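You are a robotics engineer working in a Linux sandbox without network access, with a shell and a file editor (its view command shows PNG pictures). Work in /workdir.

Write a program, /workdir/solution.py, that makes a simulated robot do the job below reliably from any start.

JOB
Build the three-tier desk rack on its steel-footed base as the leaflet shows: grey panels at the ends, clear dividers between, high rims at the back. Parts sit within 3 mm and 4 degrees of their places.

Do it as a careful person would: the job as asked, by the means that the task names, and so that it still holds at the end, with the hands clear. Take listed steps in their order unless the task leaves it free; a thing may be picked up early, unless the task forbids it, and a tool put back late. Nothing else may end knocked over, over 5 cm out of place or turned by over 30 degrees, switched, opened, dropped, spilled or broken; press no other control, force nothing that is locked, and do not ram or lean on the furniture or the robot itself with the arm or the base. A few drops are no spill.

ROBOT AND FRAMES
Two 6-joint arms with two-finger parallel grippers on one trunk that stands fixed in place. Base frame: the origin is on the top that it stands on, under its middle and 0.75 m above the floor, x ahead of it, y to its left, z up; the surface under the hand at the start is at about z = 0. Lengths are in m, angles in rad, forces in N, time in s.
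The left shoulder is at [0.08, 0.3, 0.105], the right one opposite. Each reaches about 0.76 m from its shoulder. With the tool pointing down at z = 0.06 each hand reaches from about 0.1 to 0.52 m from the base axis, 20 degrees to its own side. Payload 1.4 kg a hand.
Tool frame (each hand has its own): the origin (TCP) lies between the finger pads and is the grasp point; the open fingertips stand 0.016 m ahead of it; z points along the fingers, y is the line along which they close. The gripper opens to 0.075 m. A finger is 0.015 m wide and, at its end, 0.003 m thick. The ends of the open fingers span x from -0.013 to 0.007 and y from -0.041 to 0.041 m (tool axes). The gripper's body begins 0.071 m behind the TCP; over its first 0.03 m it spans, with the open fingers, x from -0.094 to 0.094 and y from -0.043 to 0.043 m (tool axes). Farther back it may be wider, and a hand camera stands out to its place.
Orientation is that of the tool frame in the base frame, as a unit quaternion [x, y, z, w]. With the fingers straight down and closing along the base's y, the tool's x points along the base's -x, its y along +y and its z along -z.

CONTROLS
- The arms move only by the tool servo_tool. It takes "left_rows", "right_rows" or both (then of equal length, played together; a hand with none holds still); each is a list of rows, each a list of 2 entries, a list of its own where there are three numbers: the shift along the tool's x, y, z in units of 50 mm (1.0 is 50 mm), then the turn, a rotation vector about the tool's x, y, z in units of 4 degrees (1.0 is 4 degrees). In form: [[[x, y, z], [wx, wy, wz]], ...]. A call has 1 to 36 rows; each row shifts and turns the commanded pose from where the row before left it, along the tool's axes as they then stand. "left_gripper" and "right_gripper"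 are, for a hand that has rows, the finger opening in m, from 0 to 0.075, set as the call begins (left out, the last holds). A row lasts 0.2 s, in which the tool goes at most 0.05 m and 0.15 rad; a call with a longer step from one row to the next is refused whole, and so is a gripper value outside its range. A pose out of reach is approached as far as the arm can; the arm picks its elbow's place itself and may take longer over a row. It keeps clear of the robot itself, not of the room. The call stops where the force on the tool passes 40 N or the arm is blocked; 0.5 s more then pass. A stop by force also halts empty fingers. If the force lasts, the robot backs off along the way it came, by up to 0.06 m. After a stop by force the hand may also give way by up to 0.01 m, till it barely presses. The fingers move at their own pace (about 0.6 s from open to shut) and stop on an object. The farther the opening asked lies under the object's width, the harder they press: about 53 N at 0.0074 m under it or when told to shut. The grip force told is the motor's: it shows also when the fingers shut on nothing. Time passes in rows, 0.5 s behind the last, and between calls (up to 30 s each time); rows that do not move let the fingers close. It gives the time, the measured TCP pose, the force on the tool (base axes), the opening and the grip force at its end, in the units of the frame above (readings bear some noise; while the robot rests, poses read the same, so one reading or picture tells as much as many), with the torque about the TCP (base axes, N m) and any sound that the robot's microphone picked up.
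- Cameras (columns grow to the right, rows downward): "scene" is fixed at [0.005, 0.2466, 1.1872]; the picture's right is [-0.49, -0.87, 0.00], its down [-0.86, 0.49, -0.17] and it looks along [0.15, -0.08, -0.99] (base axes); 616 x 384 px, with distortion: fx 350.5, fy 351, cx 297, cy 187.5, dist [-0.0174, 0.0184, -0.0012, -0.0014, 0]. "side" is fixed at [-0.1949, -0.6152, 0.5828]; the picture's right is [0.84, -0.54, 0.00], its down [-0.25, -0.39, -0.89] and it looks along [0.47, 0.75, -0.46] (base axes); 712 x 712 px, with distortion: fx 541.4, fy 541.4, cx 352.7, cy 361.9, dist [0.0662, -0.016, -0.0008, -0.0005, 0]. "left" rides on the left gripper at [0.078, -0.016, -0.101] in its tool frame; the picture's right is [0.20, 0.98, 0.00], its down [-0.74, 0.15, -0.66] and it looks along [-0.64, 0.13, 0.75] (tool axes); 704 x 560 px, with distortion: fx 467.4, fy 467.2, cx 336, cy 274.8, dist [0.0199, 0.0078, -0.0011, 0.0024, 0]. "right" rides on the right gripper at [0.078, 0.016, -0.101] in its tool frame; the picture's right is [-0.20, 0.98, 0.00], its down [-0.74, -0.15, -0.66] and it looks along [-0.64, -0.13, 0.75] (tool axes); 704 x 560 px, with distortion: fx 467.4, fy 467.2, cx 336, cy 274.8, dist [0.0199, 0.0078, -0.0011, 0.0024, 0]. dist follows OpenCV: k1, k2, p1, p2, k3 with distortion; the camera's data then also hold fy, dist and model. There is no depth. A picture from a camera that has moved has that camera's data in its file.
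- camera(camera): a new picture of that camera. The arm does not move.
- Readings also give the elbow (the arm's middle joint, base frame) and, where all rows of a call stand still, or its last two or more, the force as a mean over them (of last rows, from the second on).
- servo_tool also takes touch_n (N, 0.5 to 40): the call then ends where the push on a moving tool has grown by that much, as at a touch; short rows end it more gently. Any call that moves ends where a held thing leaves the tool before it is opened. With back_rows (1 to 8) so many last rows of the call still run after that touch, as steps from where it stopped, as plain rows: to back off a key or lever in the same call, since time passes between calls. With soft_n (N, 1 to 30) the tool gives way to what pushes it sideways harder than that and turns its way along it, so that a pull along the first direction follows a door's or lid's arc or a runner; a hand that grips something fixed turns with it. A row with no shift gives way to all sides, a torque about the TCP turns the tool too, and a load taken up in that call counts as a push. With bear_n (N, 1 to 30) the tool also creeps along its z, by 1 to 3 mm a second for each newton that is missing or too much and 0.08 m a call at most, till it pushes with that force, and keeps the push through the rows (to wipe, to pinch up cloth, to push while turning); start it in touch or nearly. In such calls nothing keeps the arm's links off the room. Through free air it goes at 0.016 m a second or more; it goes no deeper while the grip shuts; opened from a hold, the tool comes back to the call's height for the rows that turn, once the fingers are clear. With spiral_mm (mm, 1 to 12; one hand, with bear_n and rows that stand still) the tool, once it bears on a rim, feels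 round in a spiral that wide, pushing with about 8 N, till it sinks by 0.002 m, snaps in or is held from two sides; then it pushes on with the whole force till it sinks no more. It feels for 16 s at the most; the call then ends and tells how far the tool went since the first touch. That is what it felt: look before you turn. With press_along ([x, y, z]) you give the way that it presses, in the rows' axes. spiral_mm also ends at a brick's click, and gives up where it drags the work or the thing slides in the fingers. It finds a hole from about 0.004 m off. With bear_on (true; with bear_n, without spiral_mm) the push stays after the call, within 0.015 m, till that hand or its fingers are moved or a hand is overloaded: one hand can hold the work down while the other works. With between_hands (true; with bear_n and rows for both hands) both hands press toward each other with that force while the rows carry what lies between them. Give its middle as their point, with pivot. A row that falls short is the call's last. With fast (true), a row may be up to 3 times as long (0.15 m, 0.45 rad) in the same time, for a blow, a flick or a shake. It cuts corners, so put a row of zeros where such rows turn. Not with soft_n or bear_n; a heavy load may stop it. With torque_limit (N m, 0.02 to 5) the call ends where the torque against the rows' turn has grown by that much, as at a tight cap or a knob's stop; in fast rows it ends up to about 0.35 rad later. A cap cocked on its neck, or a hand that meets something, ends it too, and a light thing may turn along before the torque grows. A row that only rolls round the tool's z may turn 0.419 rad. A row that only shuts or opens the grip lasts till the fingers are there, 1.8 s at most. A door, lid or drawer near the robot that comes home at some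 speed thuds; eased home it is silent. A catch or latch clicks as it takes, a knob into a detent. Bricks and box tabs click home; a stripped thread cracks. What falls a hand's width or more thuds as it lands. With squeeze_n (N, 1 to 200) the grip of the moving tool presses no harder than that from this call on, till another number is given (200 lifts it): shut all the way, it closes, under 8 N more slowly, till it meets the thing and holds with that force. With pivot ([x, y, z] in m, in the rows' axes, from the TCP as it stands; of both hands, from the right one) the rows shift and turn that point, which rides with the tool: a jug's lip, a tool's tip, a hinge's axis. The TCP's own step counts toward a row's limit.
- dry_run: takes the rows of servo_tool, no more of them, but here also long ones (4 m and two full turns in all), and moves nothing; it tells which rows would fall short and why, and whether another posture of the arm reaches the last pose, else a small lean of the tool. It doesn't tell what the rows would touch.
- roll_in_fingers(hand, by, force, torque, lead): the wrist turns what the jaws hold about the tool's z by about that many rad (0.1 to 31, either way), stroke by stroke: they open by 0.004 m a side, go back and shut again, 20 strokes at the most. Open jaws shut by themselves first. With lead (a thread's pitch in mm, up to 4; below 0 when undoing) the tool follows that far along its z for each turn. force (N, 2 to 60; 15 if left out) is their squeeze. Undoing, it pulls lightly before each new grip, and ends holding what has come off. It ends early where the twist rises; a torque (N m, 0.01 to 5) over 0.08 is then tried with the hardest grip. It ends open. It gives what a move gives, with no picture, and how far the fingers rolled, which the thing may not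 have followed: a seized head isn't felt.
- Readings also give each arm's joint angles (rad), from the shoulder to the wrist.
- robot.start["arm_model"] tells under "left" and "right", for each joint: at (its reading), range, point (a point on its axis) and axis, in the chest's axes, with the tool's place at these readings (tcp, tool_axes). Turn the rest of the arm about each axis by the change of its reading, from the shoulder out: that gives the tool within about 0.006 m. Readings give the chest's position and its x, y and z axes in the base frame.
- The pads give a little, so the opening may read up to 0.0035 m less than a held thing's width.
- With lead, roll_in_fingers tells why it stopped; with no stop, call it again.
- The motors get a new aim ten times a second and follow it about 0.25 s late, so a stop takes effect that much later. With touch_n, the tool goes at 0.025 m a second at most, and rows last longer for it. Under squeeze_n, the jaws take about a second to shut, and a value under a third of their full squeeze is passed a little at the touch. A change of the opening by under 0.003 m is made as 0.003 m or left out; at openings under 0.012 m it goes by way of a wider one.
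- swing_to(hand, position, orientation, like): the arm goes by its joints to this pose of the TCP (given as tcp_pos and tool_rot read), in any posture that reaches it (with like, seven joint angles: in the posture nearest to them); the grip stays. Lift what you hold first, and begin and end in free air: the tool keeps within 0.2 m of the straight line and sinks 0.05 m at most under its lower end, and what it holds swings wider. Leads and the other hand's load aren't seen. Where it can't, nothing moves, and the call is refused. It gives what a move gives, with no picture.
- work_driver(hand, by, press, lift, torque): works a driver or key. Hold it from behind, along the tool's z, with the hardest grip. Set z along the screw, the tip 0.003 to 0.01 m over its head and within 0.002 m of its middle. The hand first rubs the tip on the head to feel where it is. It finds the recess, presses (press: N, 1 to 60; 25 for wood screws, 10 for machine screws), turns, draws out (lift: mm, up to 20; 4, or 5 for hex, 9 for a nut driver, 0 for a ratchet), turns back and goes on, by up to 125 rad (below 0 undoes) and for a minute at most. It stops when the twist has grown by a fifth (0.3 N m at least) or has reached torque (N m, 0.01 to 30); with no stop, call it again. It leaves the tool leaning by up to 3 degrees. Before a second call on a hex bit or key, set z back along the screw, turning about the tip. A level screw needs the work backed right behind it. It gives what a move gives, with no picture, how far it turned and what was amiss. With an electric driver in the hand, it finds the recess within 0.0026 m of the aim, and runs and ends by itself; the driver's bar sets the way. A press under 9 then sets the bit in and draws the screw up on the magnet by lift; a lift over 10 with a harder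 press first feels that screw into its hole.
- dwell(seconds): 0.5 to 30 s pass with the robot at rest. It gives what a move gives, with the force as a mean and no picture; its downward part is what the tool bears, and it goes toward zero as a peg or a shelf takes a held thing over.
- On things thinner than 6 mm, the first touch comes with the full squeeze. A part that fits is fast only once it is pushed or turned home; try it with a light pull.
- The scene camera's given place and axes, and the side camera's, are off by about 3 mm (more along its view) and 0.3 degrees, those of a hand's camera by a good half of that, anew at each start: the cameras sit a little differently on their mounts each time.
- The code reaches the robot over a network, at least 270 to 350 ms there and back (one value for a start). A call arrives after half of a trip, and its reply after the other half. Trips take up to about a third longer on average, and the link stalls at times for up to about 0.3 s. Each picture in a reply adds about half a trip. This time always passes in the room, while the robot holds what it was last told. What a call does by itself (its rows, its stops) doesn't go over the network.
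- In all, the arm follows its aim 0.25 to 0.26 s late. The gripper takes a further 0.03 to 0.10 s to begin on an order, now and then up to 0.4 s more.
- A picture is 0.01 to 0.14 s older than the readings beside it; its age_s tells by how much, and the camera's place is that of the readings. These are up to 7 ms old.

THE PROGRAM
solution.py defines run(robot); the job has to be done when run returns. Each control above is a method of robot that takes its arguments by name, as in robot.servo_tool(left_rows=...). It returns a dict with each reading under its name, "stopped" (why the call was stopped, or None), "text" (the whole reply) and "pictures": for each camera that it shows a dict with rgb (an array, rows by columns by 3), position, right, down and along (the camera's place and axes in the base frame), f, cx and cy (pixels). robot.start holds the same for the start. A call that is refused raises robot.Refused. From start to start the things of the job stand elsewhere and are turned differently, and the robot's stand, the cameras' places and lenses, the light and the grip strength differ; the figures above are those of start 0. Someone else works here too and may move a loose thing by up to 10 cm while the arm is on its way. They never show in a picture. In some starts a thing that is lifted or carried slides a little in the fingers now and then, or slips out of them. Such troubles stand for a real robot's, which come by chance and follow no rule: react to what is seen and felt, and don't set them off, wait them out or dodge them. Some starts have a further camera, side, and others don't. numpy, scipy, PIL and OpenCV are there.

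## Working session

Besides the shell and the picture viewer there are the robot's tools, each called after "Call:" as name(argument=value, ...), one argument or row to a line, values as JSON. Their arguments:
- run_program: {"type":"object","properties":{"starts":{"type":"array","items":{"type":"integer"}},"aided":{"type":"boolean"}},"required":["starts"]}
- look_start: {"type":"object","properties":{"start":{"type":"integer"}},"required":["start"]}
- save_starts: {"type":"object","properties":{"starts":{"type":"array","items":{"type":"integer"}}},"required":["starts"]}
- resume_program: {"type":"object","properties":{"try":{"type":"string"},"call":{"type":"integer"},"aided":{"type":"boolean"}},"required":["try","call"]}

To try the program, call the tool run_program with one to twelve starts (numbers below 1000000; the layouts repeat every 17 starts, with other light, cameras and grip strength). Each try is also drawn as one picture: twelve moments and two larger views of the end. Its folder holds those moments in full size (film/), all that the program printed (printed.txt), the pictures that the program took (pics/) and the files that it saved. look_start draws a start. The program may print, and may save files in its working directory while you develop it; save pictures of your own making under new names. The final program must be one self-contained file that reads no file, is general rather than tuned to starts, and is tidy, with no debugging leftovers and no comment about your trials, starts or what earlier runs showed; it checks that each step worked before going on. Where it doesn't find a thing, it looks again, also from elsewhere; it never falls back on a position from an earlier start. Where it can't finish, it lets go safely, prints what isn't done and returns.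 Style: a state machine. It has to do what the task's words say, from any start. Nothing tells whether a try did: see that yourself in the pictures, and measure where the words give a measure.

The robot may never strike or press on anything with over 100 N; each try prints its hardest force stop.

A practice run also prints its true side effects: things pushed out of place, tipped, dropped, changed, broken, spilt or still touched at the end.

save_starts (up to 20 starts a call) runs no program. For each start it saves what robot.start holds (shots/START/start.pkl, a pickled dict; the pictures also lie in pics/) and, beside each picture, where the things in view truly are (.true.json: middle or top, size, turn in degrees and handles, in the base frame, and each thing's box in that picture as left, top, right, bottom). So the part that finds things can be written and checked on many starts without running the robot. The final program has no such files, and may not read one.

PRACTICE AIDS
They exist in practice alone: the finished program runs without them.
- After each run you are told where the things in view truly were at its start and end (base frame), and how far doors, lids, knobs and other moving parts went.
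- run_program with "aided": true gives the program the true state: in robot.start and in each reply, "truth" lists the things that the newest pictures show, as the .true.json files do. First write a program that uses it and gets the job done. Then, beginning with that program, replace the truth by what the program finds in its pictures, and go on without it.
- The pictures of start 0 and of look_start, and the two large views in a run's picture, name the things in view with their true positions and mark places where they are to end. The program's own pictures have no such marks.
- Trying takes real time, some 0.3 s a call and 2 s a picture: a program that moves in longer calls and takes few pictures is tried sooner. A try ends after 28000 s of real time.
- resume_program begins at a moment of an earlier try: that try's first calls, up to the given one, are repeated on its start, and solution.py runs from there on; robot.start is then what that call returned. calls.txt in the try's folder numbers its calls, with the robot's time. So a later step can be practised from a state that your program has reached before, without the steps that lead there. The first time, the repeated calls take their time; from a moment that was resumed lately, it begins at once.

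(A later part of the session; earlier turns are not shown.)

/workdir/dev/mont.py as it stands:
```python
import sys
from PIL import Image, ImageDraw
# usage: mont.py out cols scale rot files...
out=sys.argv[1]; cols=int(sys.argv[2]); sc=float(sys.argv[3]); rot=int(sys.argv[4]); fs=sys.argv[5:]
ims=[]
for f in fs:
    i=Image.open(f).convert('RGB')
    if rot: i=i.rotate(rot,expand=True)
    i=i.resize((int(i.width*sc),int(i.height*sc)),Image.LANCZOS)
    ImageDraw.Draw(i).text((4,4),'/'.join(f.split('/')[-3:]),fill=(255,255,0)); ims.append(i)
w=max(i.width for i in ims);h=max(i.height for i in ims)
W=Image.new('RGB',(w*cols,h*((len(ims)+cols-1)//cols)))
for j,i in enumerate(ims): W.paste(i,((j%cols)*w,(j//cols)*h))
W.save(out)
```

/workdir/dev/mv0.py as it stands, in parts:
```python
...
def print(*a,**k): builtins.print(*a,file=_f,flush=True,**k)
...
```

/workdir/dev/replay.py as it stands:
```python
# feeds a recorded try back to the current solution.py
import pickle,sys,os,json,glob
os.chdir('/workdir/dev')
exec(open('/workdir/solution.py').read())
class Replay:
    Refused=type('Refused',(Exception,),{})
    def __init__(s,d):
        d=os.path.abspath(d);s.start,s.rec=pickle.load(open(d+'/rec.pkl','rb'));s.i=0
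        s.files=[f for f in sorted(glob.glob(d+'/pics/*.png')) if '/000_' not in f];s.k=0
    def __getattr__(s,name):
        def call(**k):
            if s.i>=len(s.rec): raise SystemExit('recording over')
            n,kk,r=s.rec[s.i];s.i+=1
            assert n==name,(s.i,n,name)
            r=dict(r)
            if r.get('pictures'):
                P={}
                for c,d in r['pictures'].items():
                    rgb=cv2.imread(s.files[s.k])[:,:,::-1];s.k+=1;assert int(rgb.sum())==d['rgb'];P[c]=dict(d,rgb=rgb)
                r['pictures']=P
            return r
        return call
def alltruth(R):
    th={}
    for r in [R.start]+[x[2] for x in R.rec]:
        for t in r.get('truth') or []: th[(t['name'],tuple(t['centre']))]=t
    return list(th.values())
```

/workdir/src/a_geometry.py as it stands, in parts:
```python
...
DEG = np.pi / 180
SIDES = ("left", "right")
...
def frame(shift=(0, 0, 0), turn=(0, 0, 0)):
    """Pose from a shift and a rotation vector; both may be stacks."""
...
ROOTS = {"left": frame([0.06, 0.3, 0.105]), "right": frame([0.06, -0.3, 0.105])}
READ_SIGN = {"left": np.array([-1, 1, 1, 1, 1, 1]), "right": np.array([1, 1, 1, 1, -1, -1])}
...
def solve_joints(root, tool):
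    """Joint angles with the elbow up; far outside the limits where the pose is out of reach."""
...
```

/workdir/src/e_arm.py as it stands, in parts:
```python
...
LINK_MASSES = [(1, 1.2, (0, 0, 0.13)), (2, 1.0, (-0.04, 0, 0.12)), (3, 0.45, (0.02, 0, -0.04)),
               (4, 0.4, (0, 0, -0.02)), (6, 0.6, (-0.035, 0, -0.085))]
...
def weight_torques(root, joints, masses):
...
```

```bash
cd /workdir; f(){ grep -v "fit " runs/010_start$1/log.txt | awk '/#### move shelf0/,/== choose/' | grep -v "n1 at" | sed 's/np.float64//; s/array//; s/doubt.*in hand/hand/; s/ at \[[^]]*\]//; s/ w 0.0.*//' | cut -c1-130; }; f 3 | awk '/== carry/,0' | head -44; echo; f 14 | awk '/== carry/,0' | awk '/^==/ || NR<14 || /true/ {print}' | awk 'NR<14 || !/true/ || NR%2' | head -50
```

```text
== carry  #248 t443 real 1207
   #249 t446 l n12 miss [  0.6  -1.9  -4.5 | -0.39  0.27 -0.18] dq [-5  4 13 -8  1  2] F [-1.4, 0.3, -4.7]
   -> off [326.3 -234.5 -42.1 |  0.11 -0.78 168.03] hand [ -0.2  -0.1  -0.4 | -0.11 -0.31 -0.08]
      true (([ 327.5, -238. ,  -43. ]), 'yaw', (168.0), 'tilt', 1)
   #251 t456 r n22 miss [ -4.5   3.1   4.5 | -0.57 -1.11  0.22] dq [  1 -20  -3   2   3   2] F [0.5, 0.7, 2.0]
   route left corners 4 gaps [62. 26.] goal [-0.58 -0.31  1.88  1.06 -0.01  0.  ] 0.1s
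   #253 t465 l n35 miss [ -4.9   0.7   0.6 | -0.31  0.84 -0.13] dq [  0  -7  -1  17 -12   4] F [1.8, -0.7, 0.2]
== align  #253 t465 real 1279
   -> off [  4.3   4.4  37.0 |  0.90 -0.46 -0.35] hand [ -0.2  -0.1  -0.5 | -0.02 -0.24 -0.16]
      true (([ 4.5,  4.1, 37. ]), 'yaw', (-1.0), 'tilt', 1)
   #255 t477 r n16 miss [ -2.2   1.5  -9.3 | -1.34  1.13 -0.09] dq [ 8 17  8  3 -4 -9] F [-3.6, -3.5, -3.2]
   -> off [  4.0   4.3  36.6 |  0.95 -0.35 -0.42] hand [ -0.2  -0.0  -0.5 |  0.01 -0.33 -0.15]
      true (([ 3.9,  4.9, 36. ]), 'yaw', (-1.0), 'tilt', 1)
   -> off [ -0.2  -3.3  36.0 |  0.11  0.06  0.70] hand [ -0.2  -0.0  -0.5 |  0.02 -0.30 -0.17]
      true (([-0. , -3.6, 35. ]), 'yaw', (1.0), 'tilt', 0)
   -> off [ -0.6  -3.4  36.1 |  0.17  0.14  0.68] hand [ -0.2  -0.0  -0.5 |  0.06 -0.36 -0.19]
      true (([-0. , -3.6, 36. ]), 'yaw', (1.0), 'tilt', 1)
   #263 t489 l n3 miss [ -0.9  -0.1   2.9 | -0.32 -0.21  0.05] dq [-1 -6 -6  6 -1  3] F [2.8, -0.9, 0.8]
   -> off [  0.0  -2.1  14.5 | -0.05 -0.18  0.54] hand [ -0.2  -0.0  -0.5 |  0.05 -0.34 -0.20]
      true (([-0.3, -1.4, 14. ]), 'yaw', (0.0), 'tilt', 0)
   -> off [ -0.7  -2.2  14.4 | -0.03 -0.14  0.53] hand [ -0.3   0.0  -0.4 |  0.06 -0.36 -0.22]
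      true (([-0.3, -1.4, 14. ]), 'yaw', (0.0), 'tilt', 0)
   -> off [ -0.2   1.3  15.2 |  0.21  0.02 -0.19] hand [ -0.3   0.0  -0.4 |  0.06 -0.35 -0.22]
      true (([ 0.3,  1.4, 15. ]), 'yaw', (0.0), 'tilt', 0)
   -> off [ -0.6   1.3  15.1 |  0.21  0.03 -0.19] hand [ -0.3   0.0  -0.3 |  0.07 -0.36 -0.22]
      true (([-0.3,  2.2, 15. ]), 'yaw', (0.0), 'tilt', 0)
   -> off [  0.3  -1.8  16.0 | -0.32  0.14  0.38] hand [ -0.3   0.0  -0.3 |  0.06 -0.34 -0.23]
      true (([ 1.1, -1.7, 16. ]), 'yaw', (0.0), 'tilt', 0)
   -> off [  0.1  -1.9  16.0 | -0.30  0.16  0.39] hand [ -0.3   0.0  -0.3 |  0.07 -0.35 -0.23]
      true (([ 1.1, -1.7, 16. ]), 'yaw', (0.0), 'tilt', 0)
   -> off [ -0.1   2.5  15.3 |  0.21  0.03 -0.44] hand [ -0.3   0.0  -0.3 |  0.07 -0.34 -0.24]
      true (([ 0.6,  2.8, 15. ]), 'yaw', (-1.0), 'tilt', 0)
   -> off [ -0.3   2.5  15.3 |  0.21  0.05 -0.45] hand [ -0.3   0.0  -0.3 |  0.07 -0.35 -0.24]
      true (([ 0.6,  2.8, 15. ]), 'yaw', (-1.0), 'tilt', 0)
== seat  #280 t510 real 1437
   #281 t516 l n7 miss [ -0.1   0.5   6.5 | -0.50 -0.70 -0.08] dq [  2 -13 -13  11  -2  -3] F [0.0, -3.2, 5.4]
   -> off [  0.4  -0.5   2.7 | -0.04  0.07  0.26] hand [ -0.4   0.0  -0.6 | -0.15  0.54 -0.19]
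      true (([-0.,  0.,  2.]), 'yaw', (0.0), 'tilt', 0)
   -> off [ -0.4  -0.7   2.5 | -0.11  0.14  0.22] hand [ -0.5   0.0  -0.4 | -0.18  0.49 -0.18]
      true (([-0.,  0.,  2.]), 'yaw', (0.0), 'tilt', 0)
== release  #283 t516 real 1462
   #286 t526 l n12 miss [  1.0   1.6  -2.3 |  0.42  0.58  0.24] dq [ 7  8  0  4 -1 -3] F [-3.3, -1.0, -4.8]
== check  #286 t526 real 1480
   -> off [ -0.1  -0.3   3.0 | -0.01  0.16 -0.26] hand 

== carry  #233 t451 real 1233
   #234 t455 l n12 miss [  0.3   2.0  -0.1 | -0.12 -0.32 -0.03] dq [ 11  -4   3   5  -4 -15] F [-0.9, -0.7, -4.5]
   -> off [-257.3 -117.1 -39.0 |  0.78  0.06 -10.47] hand [  0.9   0.0  -0.2 |  0.00  0.21  0.00]
      true (([-258.2, -117.9,  -44. ]), 'yaw', (-10.0), 'tilt', 5)
   route left corners 5 gaps [ 26. -13.] goal [-0.72  0.42  1.22  0.78 -0.47 -0.45] 1.0s
   #236 t466 l n26 miss [ -4.3  19.1  -2.4 |  3.68  0.16  1.45] dq [  7 -29  17  65  47 -19] F [-6.5, 9.3, -5.8]
== align  #236 t466 real 1280
   -> off [-21.7  -0.2  39.0 |  0.59  3.68  1.38] hand [  0.9   0.0  -0.2 |  0.00  0.21  0.00]
      true (([-22.6,  -0.3,  33. ]), 'yaw', (1.0), 'tilt', 8)
   route right corners 3 gaps [-3. 70.] goal [ 0.39 -0.36  1.7   1.4   0.2   0.33] 0.1s
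   #238 t473 r n9 miss [ 22.3 -41.7   4.8 | -10.50 -6.91 -5.38] dq [ -44  -13    0  -29 -216   44] F [5.5, -6.8, 3.8]
   -> off [-14.0   0.2  39.0 |  0.61  3.68  0.75] hand [  0.9   0.0  -0.2 |  0.00  0.21  0.00]
      true None
      true (([-2.7,  1.6, 45. ]), 'yaw', (1.0), 'tilt', 17)
      true (([ 1.7, -1.4, 25. ]), 'yaw', (0.0), 'tilt', 17)
      true (([ 1.2,  0.8, 26. ]), 'yaw', (1.0), 'tilt', 17)
== seat  #256 t499 real 1413
      true (([ 5.1, -0.1, 21. ]), 'yaw', (0.0), 'tilt', 15)
== carry  #259 t506 real 1438
== align  #262 t517 real 1469
      true (([-1. ,  0.2, 72. ]), 'yaw', (1.0), 'tilt', 10)
      true (([ 0.1, -4.1, 38. ]), 'yaw', (0.0), 'tilt', 10)
      true (([ 2.7, -1.6, 14. ]), 'yaw', (0.0), 'tilt', 0)
      true (([-0.4, -2. , 13. ]), 'yaw', (0.0), 'tilt', 0)
      true (([-0.4, -2. , 16. ]), 'yaw', (1.0), 'tilt', 0)
      true (([ 0.6, -2.2, 18. ]), 'yaw', (0.0), 'tilt', 1)
== seat  #293 t565 real 1637
      true (([-0.,  0.,  4.]), 'yaw', (0.0), 'tilt', 1)
== carry  #296 t572 real 1658
== align  #299 t583 real 1680
      true (([ 0.4, -3.1, 65. ]), 'yaw', (0.0), 'tilt', 0)
      true (([-2. ,  0.4, 38. ]), 'yaw', (1.0), 'tilt', 0)
      true (([-3.4, -1.3,  4. ]), 'yaw', (0.0), 'tilt', 1)
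      true (([-1.2, -0.8, 15. ]), 'yaw', (0.0), 'tilt', 0)
      true (([-1.7, -7.8, 11. ]), 'yaw', (0.0), 'tilt', 1)
      true (([-1.8, -3.7, 11. ]), 'yaw', (0.0), 'tilt', 0)
== seat  #329 t626 real 1812
      true (([-1.2, -0.8,  4. ]), 'yaw', (0.0), 'tilt', 1)
== release  #332 t632 real 1835
== check  #335 t642 real 1851
      true (([ 1. , -0.2,  2. ]), 'yaw', (0.0), 'tilt', 0)
== choose  #336 t642 real 1854
```

```bash
cd /workdir/dev; cat > t29.py <<'E'
from replay import *
D={}
for d in sys.argv[1:]:
  start,rec=pickle.load(open(d+'/rec.pkl','rb'));T={};last={}
  for i,(n,k,r) in enumerate(rec):
    if n=='swing_to': T[k['hand']]=frame(k['position'],Rotation.from_quat(k['orientation']).as_rotvec())
    if n=='servo_tool':
        for h in SIDES:
            if h+'_rows' in k:
                qs=[solve_joints(ROOTS[h],T[h])]
                for a,b in k[h+'_rows']:
                    T[h]=T[h]@frame(np.array(a)*.05,np.array(b)*4*DEG)
                    if norm(a)+norm(b)>0: qs.append(solve_joints(ROOTS[h],T[h]))
                aim=qs[-1];read=(np.array(r[h+'_joint angles'])[[0,1,3,4,5,6]]-[0,0,0,0,np.pi/2,0])*READ_SIGN[h]
                if h in last and len(qs)>1 and abs(r[h+'_width']-.0058)>.0002 and not(len(qs)in(9,10,8) and r[h+'_width']<.01 and abs(qs[-1]-qs[-2]).max()<.03):
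                    D.setdefault((d[-7:],h),[]).append(np.c_[aim-read,read-last[h],qs[-1]-qs[-2],weight_torques(ROOTS[h],read,LINK_MASSES),np.full(6,len(qs)),np.full(6,r[h+'_width']<.01)])
                last[h]=read
for key,v in D.items():
    v=np.array(v)
    if len(v)<25: continue
    print(key,len(v))
    for j in range(6):
        e,dr,sp,tau,n,held=v[:,j].T;ok=(abs(dr)>.008)&(np.sign(sp)==np.sign(dr))
        if ok.sum()<12: continue
        s=np.sign(dr);t=abs(tau);fast=np.minimum(abs(sp)/.03,1)*(n>2)
        A=np.c_[s*0+1,s,s*fast]
        if j in(1,2,3): A=np.c_[A,t,s*t]
        c=np.linalg.lstsq(A[ok],e[ok],rcond=None)[0];res=(e-A@c)[ok];c0=np.linalg.lstsq(A[ok,:2],e[ok],rcond=None)[0]
        print('  j%d n%3d tau %5.1f..%4.1f coef %s rms %.1f  (plain %s rms %.1f)'%(j+1,ok.sum(),tau.min(),tau.max(),(c*1000).round(1),res.std()*1000,(c0*1000).round(1),(e-A[:,:2]@c0)[ok].std()*1000))
E
python t29.py ../runs/010_start3 ../runs/010_start14 ../runs/010_start5 ../runs/007_start9 2>&1 | tail -50
```

```text
Traceback (most recent call last):
  File "/workdir/dev/t29.py", line 4, in <module>
    start,rec=pickle.load(open(d+'/rec.pkl','rb'));T={};last={}
    ^^^^^^^^^
ValueError: too many values to unpack (expected 2)
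```

```bash
cd /workdir/dev; python t29.py ../runs/010_start3 ../runs/010_start14  2>&1 | tail -50
```

```text
('_start3', 'left') 27
  j1 n 20 tau   0.0.. 0.0 coef [0.6 6.7 0.6] rms 5.1  (plain [0.6 7. ] rms 5.1)
  j2 n 18 tau  -0.2.. 6.4 coef [-2.8 -0.4  0.5  0.   2.6] rms 2.8  (plain [0.2 6.3] rms 6.2)
  j3 n 19 tau   4.4.. 5.2 coef [-18.   15.6  -1.4   3.7  -0.4] rms 2.5  (plain [-0.5 13.5] rms 2.7)
  j4 n 22 tau  -0.0.. 1.1 coef [-3.2  8.8  2.1  0.6  7.6] rms 2.4  (plain [-1.1 13.2] rms 3.3)
  j5 n 19 tau  -0.3.. 0.4 coef [-0.7  8.8  9.3] rms 6.4  (plain [-0.1 11.1] rms 7.0)
  j6 n 12 tau  -0.0.. 0.0 coef [-1.5  7.3  7.7] rms 5.3  (plain [-0.  13.3] rms 5.7)
('_start3', 'right') 200
  j1 n102 tau   0.0.. 0.0 coef [-3.5  5.  -2.1] rms 2.8  (plain [-3.5  4.8] rms 2.9)
  j2 n 65 tau  -0.3..11.5 coef [-2.2  3.7  0.4 -0.4  2.2] rms 5.0  (plain [-5.9 21.3] rms 9.1)
  j3 n112 tau   4.4.. 6.0 coef [-40.5  16.2   4.2   6.1  -0.5] rms 10.3  (plain [-6.5 15.8] rms 10.6)
  j4 n108 tau   0.5.. 1.3 coef [ 10.7   4.5   5.7 -17.7  10.8] rms 8.9  (plain [-5.2 16.3] rms 10.3)
  j5 n 57 tau  -0.1.. 0.4 coef [0.1 9.7 6.2] rms 4.1  (plain [-0.2 10.6] rms 4.3)
  j6 n 28 tau  -0.0.. 0.0 coef [3.9 7.8 0.8] rms 4.5  (plain [3.8 8.1] rms 4.5)
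('start14', 'left') 32
  j1 n 23 tau   0.0.. 0.0 coef [-3.8  7.2 -7.1] rms 4.4  (plain [-3.9  4.4] rms 5.3)
  j2 n 22 tau  -0.4.. 9.7 coef [ 2.4 -0.8  9.8 -0.8  2. ] rms 8.2  (plain [-0.1 11.7] rms 11.4)
  j3 n 25 tau   4.3.. 6.1 coef [-7.4 29.9  5.2 -0.7 -3.1] rms 7.5  (plain [-10.6  15.8] rms 7.9)
  j4 n 21 tau   0.4.. 1.3 coef [ 1.4  2.8  5.5 -6.5 11.3] rms 8.9  (plain [-4.4 14.1] rms 9.6)
  j5 n 17 tau   0.0.. 0.5 coef [-5.9 15.7 -8.4] rms 10.8  (plain [-5.4 13.5] rms 11.1)
('start14', 'right') 148
  j1 n 78 tau   0.0.. 0.0 coef [-1.   5.7 -1.4] rms 2.8  (plain [-0.9  5.5] rms 2.8)
  j2 n 40 tau  -0.1.. 8.2 coef [ 5.7  1.1  3.1 -1.4  2.2] rms 4.5  (plain [-0.3 12.4] rms 7.0)
  j3 n 87 tau   4.0.. 5.6 coef [-32.7 -23.3   4.4   5.2   6.8] rms 5.3  (plain [-4.9 14. ] rms 5.9)
  j4 n 80 tau   0.2.. 1.1 coef [ 1.5  5.8  4.9 -6.4 10.7] rms 5.7  (plain [-2.2 13.3] rms 6.4)
  j5 n 47 tau  -0.2.. 0.2 coef [-1.2  9.5  2.3] rms 3.7  (plain [-1.1  9.7] rms 3.7)
  j6 n 31 tau  -0.0.. 0.0 coef [-0.6  6.6 -2.2] rms 8.2  (plain [-0.4  5.8] rms 8.3)
```

```bash
cd /workdir; python dev/mont.py view/m.png 4 0.62 0 $(for d in runs/009_*; do ls $d/pics/*scene*.png 2>/dev/null | tail -1; done); ls runs/009_start36/pics
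```

```text
000_left.json
000_left.png
000_right.json
000_right.png
000_scene.json
000_scene.png
000_side.json
000_side.png
```

View /workdir/view/m.png

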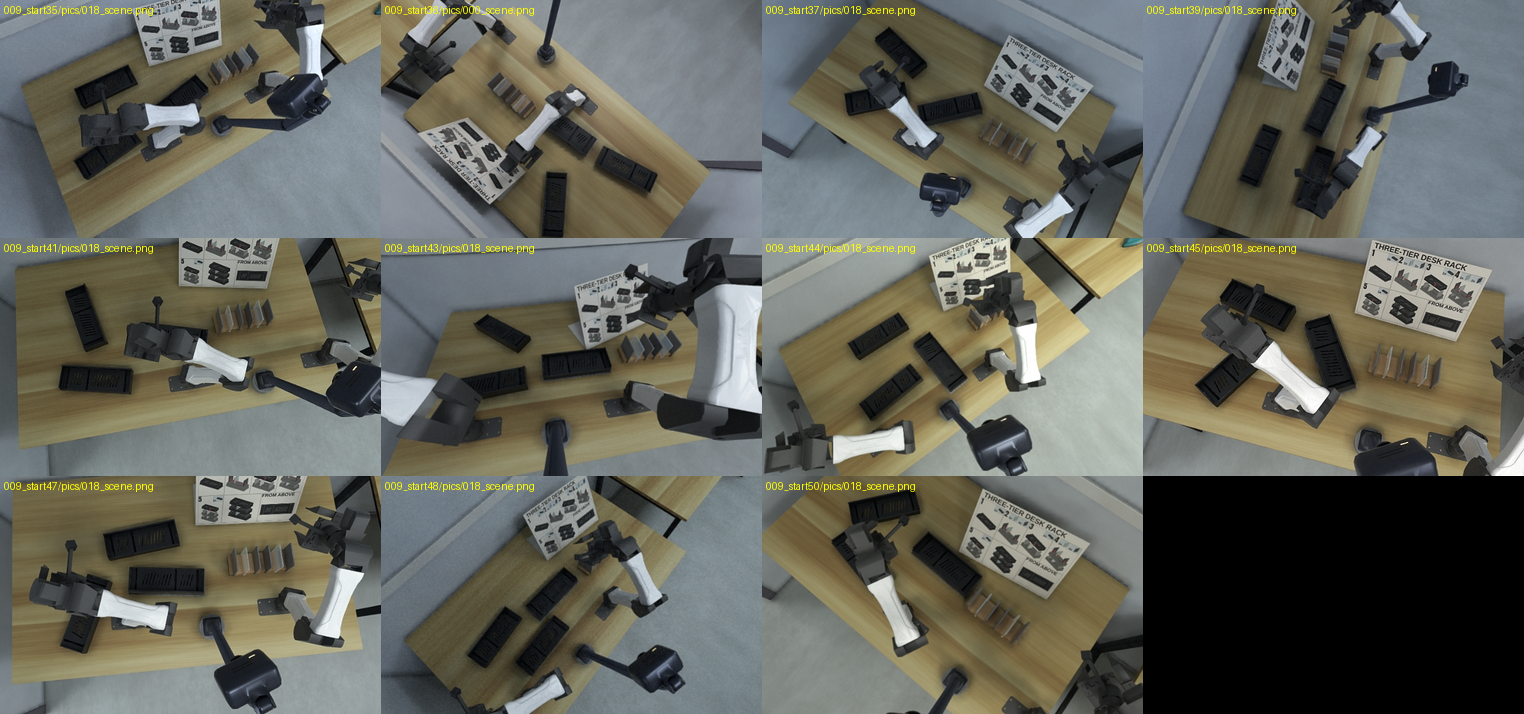

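```bash
cd /workdir && wc -l src/*.py dev/*.py | tail -60 && cat src/a_geometry.py src/b_shapes.py
```

```text
   192 src/a_geometry.py
   102 src/b_shapes.py
   220 src/c_vision.py
   149 src/d_world.py
   186 src/e_arm.py
   205 src/f_route.py
   233 src/g_plan.py
   187 src/i_machine.py
    27 dev/base0.py
    65 dev/dbg.py
    61 dev/dbg2.py
    33 dev/e1.py
    24 dev/e2.py
    34 dev/e3.py
    31 dev/e4.py
    52 dev/e5.py
    18 dev/e6.py
    16 dev/e7.py
    39 dev/e8.py
     8 dev/enh.py
    36 dev/fake.py
    32 dev/kin0.py
     8 dev/lay.py
    59 dev/lib0.py
    14 dev/mont.py
    39 dev/mv0.py
    14 dev/off.py
    27 dev/replay.py
    12 dev/t1.py
    22 dev/t10.py
    22 dev/t11.py
    11 dev/t12.py
    19 dev/t13.py
    21 dev/t14.py
    10 dev/t15.py
    18 dev/t16.py
    22 dev/t17.py
    14 dev/t18.py
    11 dev/t19.py
    22 dev/t2.py
    21 dev/t20.py
    35 dev/t21.py
    36 dev/t22.py
    11 dev/t23.py
    17 dev/t24.py
    13 dev/t25.py
    15 dev/t26.py
    13 dev/t27.py
    16 dev/t28.py
    29 dev/t29.py
    19 dev/t3.py
    31 dev/t4.py
    28 dev/t5.py
    22 dev/t6.py
    36 dev/t7.py
    24 dev/t8.py
    18 dev/t9.py
   153 dev/trk0.py
    21 dev/vis0.py
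  2873 total
"""Builds the three-tier desk rack with two soft, coarsely calibrated arms.

Edge models of the parts are fitted to the camera pictures, and one Kalman filter holds
the places of the parts together with the errors of the arms and cameras. A planner picks
grips that reach both ends of each move, and a state machine works through the leaflet.
Poses are 4x4 matrices; lengths are in m and angles in rad.
"""
import itertools

import cv2
import numpy as np
from numpy.linalg import inv, norm
from scipy.sparse.csgraph import dijkstra
from scipy.spatial import ConvexHull
from scipy.spatial.transform import Rotation

X, Y, Z = np.eye(3)
DEG = np.pi / 180
SIDES = ("left", "right")


# ---------------------------------------------------------------- poses

def frame(shift=(0, 0, 0), turn=(0, 0, 0)):
    """Pose from a shift and a rotation vector; both may be stacks."""
    shift, turn = np.broadcast_arrays(np.asarray(shift, float), np.asarray(turn, float))
    pose = np.zeros(shift.shape[:-1] + (4, 4))
    matrices = Rotation.from_rotvec(turn.reshape(-1, 3).copy()).as_matrix()
    pose[..., :3, :3] = matrices.reshape(turn.shape + (3,))
    pose[..., :3, 3] = shift
    pose[..., 3, 3] = 1
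    return pose


def about(axis, angle):
    """A turn, or a stack of turns, about X, Y or Z."""
    i, j = (axis.argmax() + np.array([1, 2])) % 3
    pose = np.tile(np.eye(4), np.shape(angle) + (1, 1))
    pose[..., i, i] = pose[..., j, j] = np.cos(angle)
    pose[..., j, i] = np.sin(angle)
    pose[..., i, j] = -pose[..., j, i]
    return pose


def twist(pose):
    """Shift and rotation vector of a pose, as six numbers."""
    return np.r_[pose[:3, 3], Rotation.from_matrix(pose[:3, :3]).as_rotvec()]


def untwist(six):
    return frame(six[..., :3], six[..., 3:])


def carry(pose, points):
    return np.asarray(points) @ np.swapaxes(pose[..., :3, :3], -1, -2) + pose[..., None, :3, 3]


def adjoint(pose):
    """Takes a small twist from a pose's own frame to the frame that the pose is given in."""
    turn, shift = pose[:3, :3], pose[:3, 3]
    return np.block([[turn, np.cross(shift, turn.T).T], [np.zeros((3, 3)), turn]])


def heading(pose):
    return np.arctan2(pose[..., 1, 0], pose[..., 0, 0])


def wrap(angle):
    return (angle + np.pi) % (2 * np.pi) - np.pi


def lift(pose, height):
    return frame(np.multiply.outer(height, Z)) @ pose


def unit(vector):
    return vector / (norm(vector, axis=-1, keepdims=True) + 1e-12)


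def sigmas(mm, degrees):
    return np.r_[np.broadcast_to(mm, 3) / 1000, np.broadcast_to(degrees, 3) * DEG]


def spread_of(sigma, pivot=np.eye(4)):
    return adjoint(pivot) * sigma ** 2 @ adjoint(pivot).T


# ---------------------------------------------------------------- the arms' build

ROOTS = {"left": frame([0.06, 0.3, 0.105]), "right": frame([0.06, -0.3, 0.105])}
READ_SIGN = {"left": np.array([-1, 1, 1, 1, 1, 1]), "right": np.array([1, 1, 1, 1, -1, -1])}
SHOULDER, UPPER_ARM, FOREARM, FOREARM_BEND, WRIST = 0.02, 0.264, 0.2522, 1.8107, 0.0743
AXES = np.array([Z, Y, Y, Y, X, Z])
FOREARM_END = FOREARM * np.array([np.cos(FOREARM_BEND), 0, np.sin(FOREARM_BEND)])
LINKS = [frame(), frame(SHOULDER * X), frame(UPPER_ARM * Z), frame(FOREARM_END, -np.pi * Y),
         frame(-WRIST * Z), frame()]
DOWN = about(Y, np.pi)
FLANGE = DOWN @ frame([0.0441, 0, 0.1659])
LOW = np.array([-2.58, -1.536, 0.035, -1.536, -1.536, -2.059])
HIGH = np.array([2.58, 2.059, 3.054, 1.536, 1.536, 2.059])
USEFUL_LOW = np.array([-2.58, -0.9, 0.5, -1.536, -1.536, -2.059])


def link_poses(root, joints):
    """Poses of the six links and of the tool."""
    pose, poses = root, []
    for j in range(6):
        pose = pose @ LINKS[j] @ about(AXES[j], joints[..., j])
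        poses.append(pose)
    return poses + [pose @ FLANGE]


def tool_pose(root, joints):
    return link_poses(root, joints)[-1]


def joint_twists(root, joints):
    """One column for each joint: the twist that it gives, in the base frame."""
    poses = link_poses(root, joints)
    return np.transpose([adjoint(pose)[:, 3:] @ axis for pose, axis in zip(poses, AXES)])


def solve_joints(root, tool):
    """Joint angles with the elbow up; far outside the limits where the pose is out of reach."""
    flange = inv(root) @ tool @ inv(FLANGE)
    x, y, z = np.moveaxis(flange[..., :3, 3], -1, 0)
    q1 = np.arctan2(y, x)
    m = about(Z, -q1) @ flange
    lean = np.arctan2(m[..., 0, 2], m[..., 2, 2])
    out, up = np.hypot(x, y) - SHOULDER + WRIST * np.sin(lean), z + WRIST * np.cos(lean)
    span = np.hypot(out, up)
    cosine = (UPPER_ARM ** 2 + span ** 2 - FOREARM ** 2) / (2 * UPPER_ARM * span)
    q2 = np.arctan2(out, up) - np.arccos(np.clip(cosine, -1, 1))
    rise = np.arctan2(up - UPPER_ARM * np.cos(q2), out - UPPER_ARM * np.sin(q2))
    q3 = np.where(abs(cosine) < 1, FOREARM_BEND - rise - q2, -9)
    q5 = np.arcsin(np.clip(-m[..., 1, 2], -1, 1))
    q6 = np.arctan2(m[..., 1, 0], m[..., 1, 1])
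    return np.stack([q1, q2, q3, lean + np.pi - q2 - q3, q5, q6], -1)


def balls(start, end, radius, count):
    return np.c_[np.linspace(start, end, count), np.full(count, radius)]


LINK_BALLS = [
    balls((0, 0, -0.07), (SHOULDER, 0, 0), 0.045, 3),
    balls((0, 0, 0.06), (0, 0, UPPER_ARM), 0.04, 5),
    balls((-0.06, 0, 0.01), FOREARM_END, 0.037, 6),
    balls((0.02, 0, -0.04), (0.052, 0, -WRIST), 0.038, 2),
    balls((0, 0, 0), (0, 0, -0.04), 0.035, 2),
    balls((0, 0, -0.045), (0, 0, -0.065), 0.033, 2),
]
LINK_COUNT = sum(len(link) for link in LINK_BALLS)
FINGER_BALLS = np.vstack([
    balls((0.004, 0.002, 0.014), (-0.005, 0.002, 0.014), 0.002, 2),
    balls((0.003, 0.003, 0.004), (-0.012, 0.003, 0.004), 0.003, 3),
    balls((0.001, 0.005, -0.008), (-0.02, 0.005, -0.008), 0.005, 3),
    balls((-0.002, 0.009, -0.024), (-0.028, 0.009, -0.024), 0.009, 3),
    balls((-0.006, 0.013, -0.044), (-0.04, 0.013, -0.044), 0.013, 3),
    balls((-0.006, 0.013, -0.062), (-0.082, 0.013, -0.074), 0.013, 5),
])
BODY_BALLS = np.vstack([balls((-0.008, y, -0.08), (-0.08, y, -0.084), 0.015, 4)
                        for y in (-0.032, 0, 0.032)])


def hand_balls(mount, opening):
    """Balls (x, y, z, radius) that stand for the gripper and its camera, in the tool frame."""
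    finger = FINGER_BALLS + [0, opening / 2, 0, 0]
    camera = carry(mount, [(0, 0, -0.008)])[0]
    return np.vstack([finger, finger * [1, -1, 1, 1], BODY_BALLS, [np.r_[camera, 0.017]],
                      balls((-0.01, 0, -0.115), camera, 0.01, 5)])


def place_balls(pose, local):
    centres = carry(pose, local[:, :3])
    radii = np.broadcast_to(local[:, 3:], centres.shape[:-1] + (1,))
    return np.concatenate([centres, radii], -1)


def finger_hulls(opening):
    """Corner points of convex pieces that cover the gripper as its own camera sees it."""
    tip = [(6, 0, 16), (-7, 0, 16), (6, 3, 16), (6, 0, -9), (5, 9, -8), (-25, 0, -9)]
    blade = [(6, 0, -9), (5, 9, -8), (-25, 0, -9), (6, 0, -70), (5, 27, -44), (5, 27, -70),
             (-55, 0, -50), (-55, 26, -60), (-94, 0, -66), (-94, 26, -70)]
    slide = list(itertools.product((6, -20), (-35, 26), (-63, -80)))
    body = np.array(list(itertools.product((6, -94), (-45, 45), (-70, -110)))) / 1000
    tip, blade, slide = (np.array(p) / 1000 + opening / 2 * Y for p in (tip, blade, slide))
    return [tip, tip * [1, -1, 1], blade, blade * [1, -1, 1], slide, body]


POLE_BALLS = np.vstack([balls((0, 0, 0.02), (0, 0, 0.08), 0.05, 2),
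                        balls((-0.02, 0, 0.12), (-0.16, 0, 0.5), 0.028, 12)])


# ---------------------------------------------------------------- the parts' shapes (in mm)

class Shape:
    """Solid boxes, and points along the edges with the two faces that meet there."""

    def __init__(self, edges, boxes, black=False, spacing=2.5):
        start, end, face_a, face_b, dark = (np.array(column, float) for column in zip(*edges))
        counts = np.maximum(1, norm(end - start, axis=1) // spacing - 1).astype(int)
        edge = np.repeat(np.arange(len(edges)), counts)
        along = np.concatenate([np.arange(1, n + 1) / (n + 1) for n in counts])[:, None]
        self.points = (start[edge] + (end - start)[edge] * along) / 1000
        self.steps = ((end - start) / (counts[:, None] + 1))[edge] / 1000
        self.face_a, self.face_b, self.dark = face_a[edge], face_b[edge], dark[edge]
        self.black = np.full(len(edge), black)
        self.boxes = np.sort(np.array(boxes, float), axis=1) / 1000


def edge(start, end, face_a, face_b, dark=(0, 0, 0)):
    return start, end, face_a, face_b, dark


def block(x, y, bottom, top):
    """Edges and box of a block that is centred on the z axis."""
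    edges = []
    for s in (-1, 1):
        for z, face in ((bottom, -Z), (top, Z)):
            edges += [edge((-x, s * y, z), (x, s * y, z), s * Y, face),
                      edge((s * x, -y, z), (s * x, y, z), s * X, face)]
        edges += [edge((s * x, t * y, bottom), (s * x, t * y, top), s * X, t * Y) for t in (-1, 1)]
    return edges, [[(-x, -y, bottom), (x, y, top)]]


SLOTS = (-124.4, -36.2, 124.4)
FOOT = 8


def tray(footed):
    """A shelf or the base: origin under the middle of the plastic, +y toward the high rim."""
    x, y, rim, floor, wall, inner = 150, 51.9, 49.2, 27.7, 43.2, 46
    edges = [edge((-x, y, rim), (x, y, rim), Y, Z), edge((-x, inner, rim), (x, inner, rim), -Y, Z),
             edge((-x, y, 0), (x, y, 0), Y, -Z), edge((-x, -y, 0), (x, -y, 0), -Y, -Z),
             edge((-x, -y, floor - 0.4), (x, -y, floor - 0.4), -Y, Z)]
    boxes = [[(-x, inner, 0), (x, y, rim)], [(-x, -y, 0), (x, inner, floor)]]
    for s in (-1, 1):
        a, b, out = s * x, s * (x - 4.4), s * X
        edges += [edge((a, inner, rim), (a, y, rim), out, Z), edge((a, y, 0), (a, y, rim), out, Y),
                  edge((a, inner, wall), (a, inner, rim), out, -Y),
                  edge((a, -inner, wall), (a, inner, wall), out, Z),
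                  edge((b, -inner, wall), (b, inner, wall), -out, Z),
                  edge((a, -inner, wall), (b, -inner, wall), -Y, Z),
                  edge((a, -inner, floor), (a, -inner, wall), out, -Y),
                  edge((b, -inner, floor), (b, -inner, wall), -out, -Y),
                  edge((a, -y, 0), (a, y, 0), out, -Z), edge((a, -y, 0), (a, -y, floor), out, -Y),
                  edge((a, -y, floor), (a, -inner, floor), out, Z)]
        boxes.append([(a, -inner, 0), (b, inner, wall)])
        for slot in SLOTS:
            lip = slot + s * 4.45
            edges += [edge((lip, -inner, floor), (lip, inner, floor), Z, Z, -out),
                      edge((slot, -inner, floor), (lip, -inner, floor), Z, Z, Y)]
        for vent in np.r_[-99.8 + 12.83 * np.arange(4), -11.5 + 12.83 * np.arange(9)]:
            side, end, reach = vent + s * 2.27, vent + s * 6, s * 24.8 - 3.1
            edges += [edge((side - 6, -27.9, floor), (side + 6, 21.7, floor), Z, Z),
                      edge((end - 2.27, reach, floor), (end + 2.27, reach, floor), Z, Z)]
    if footed:
        boxes.append([(-155, -57, -FOOT), (155, 57, 0)])
    return Shape(edges, boxes, black=True)


def panel():
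    """A panel or divider: origin in its middle, x across its thickness, both ends tapered."""
    t, w, h, tip_t, tip_w, tip_h = 3.05, 45.6, 45.9, 2.35, 42.65, 49
    edges = []
    for s, u in itertools.product((-1, 1), repeat=2):
        face, flank = s * X + 0.25 * u * Z, s * Y + u * Z
        edges += [edge((s * t, u * w, -h), (s * t, u * w, h), s * X, u * Y),
                  edge((s * tip_t, -tip_w, u * tip_h), (s * tip_t, tip_w, u * tip_h), face, u * Z),
                  edge((-tip_t, s * tip_w, u * tip_h), (tip_t, s * tip_w, u * tip_h), flank, u * Z),
                  edge((-t, s * w, u * h), (t, s * w, u * h), flank, s * Y)]
        edges += [edge((s * t, v * w, u * h), (s * tip_t, v * tip_w, u * tip_h), face, v * Y + u * Z)
                  for v in (-1, 1)]
    return Shape(edges, [[(-t, -w, -h), (t, w, h)],
                         [(-tip_t, -tip_w, -tip_h), (tip_t, tip_w, tip_h)]])


def leaflet():
    """The leaning card: origin on the table under its middle, printed face toward -y."""
    x, foot, top, height = 210, -96, 60, 265
    front = np.array([0, -height, top - foot]) / 300
    corners = np.array([(-x, foot, 0), (x, foot, 0), (x, top, height), (-x, top, height)])
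    edges = [edge(corners[i - 1], corners[i], front, -front) for i in range(4)]
    boxes = [[(-x, foot + (top - foot) * i / 6, 0), (x, -foot, height * (i + 1) / 6)]
             for i in range(6)]
    return Shape(edges, boxes, spacing=6)


SHELF, BASE, PANEL, LEAFLET = tray(False), tray(True), panel(), leaflet()
HOLDER = Shape(*block(128, 40, 0, 25))
HOLDER_PLACES = [frame([0.044 * (i - 2.5), 0, 0.055]) for i in range(6)]
SEATS = [frame([slot / 1000, 0, 0.061]) for slot in SLOTS]
NEXT_TIER = frame([0, 0, 0.1])
```

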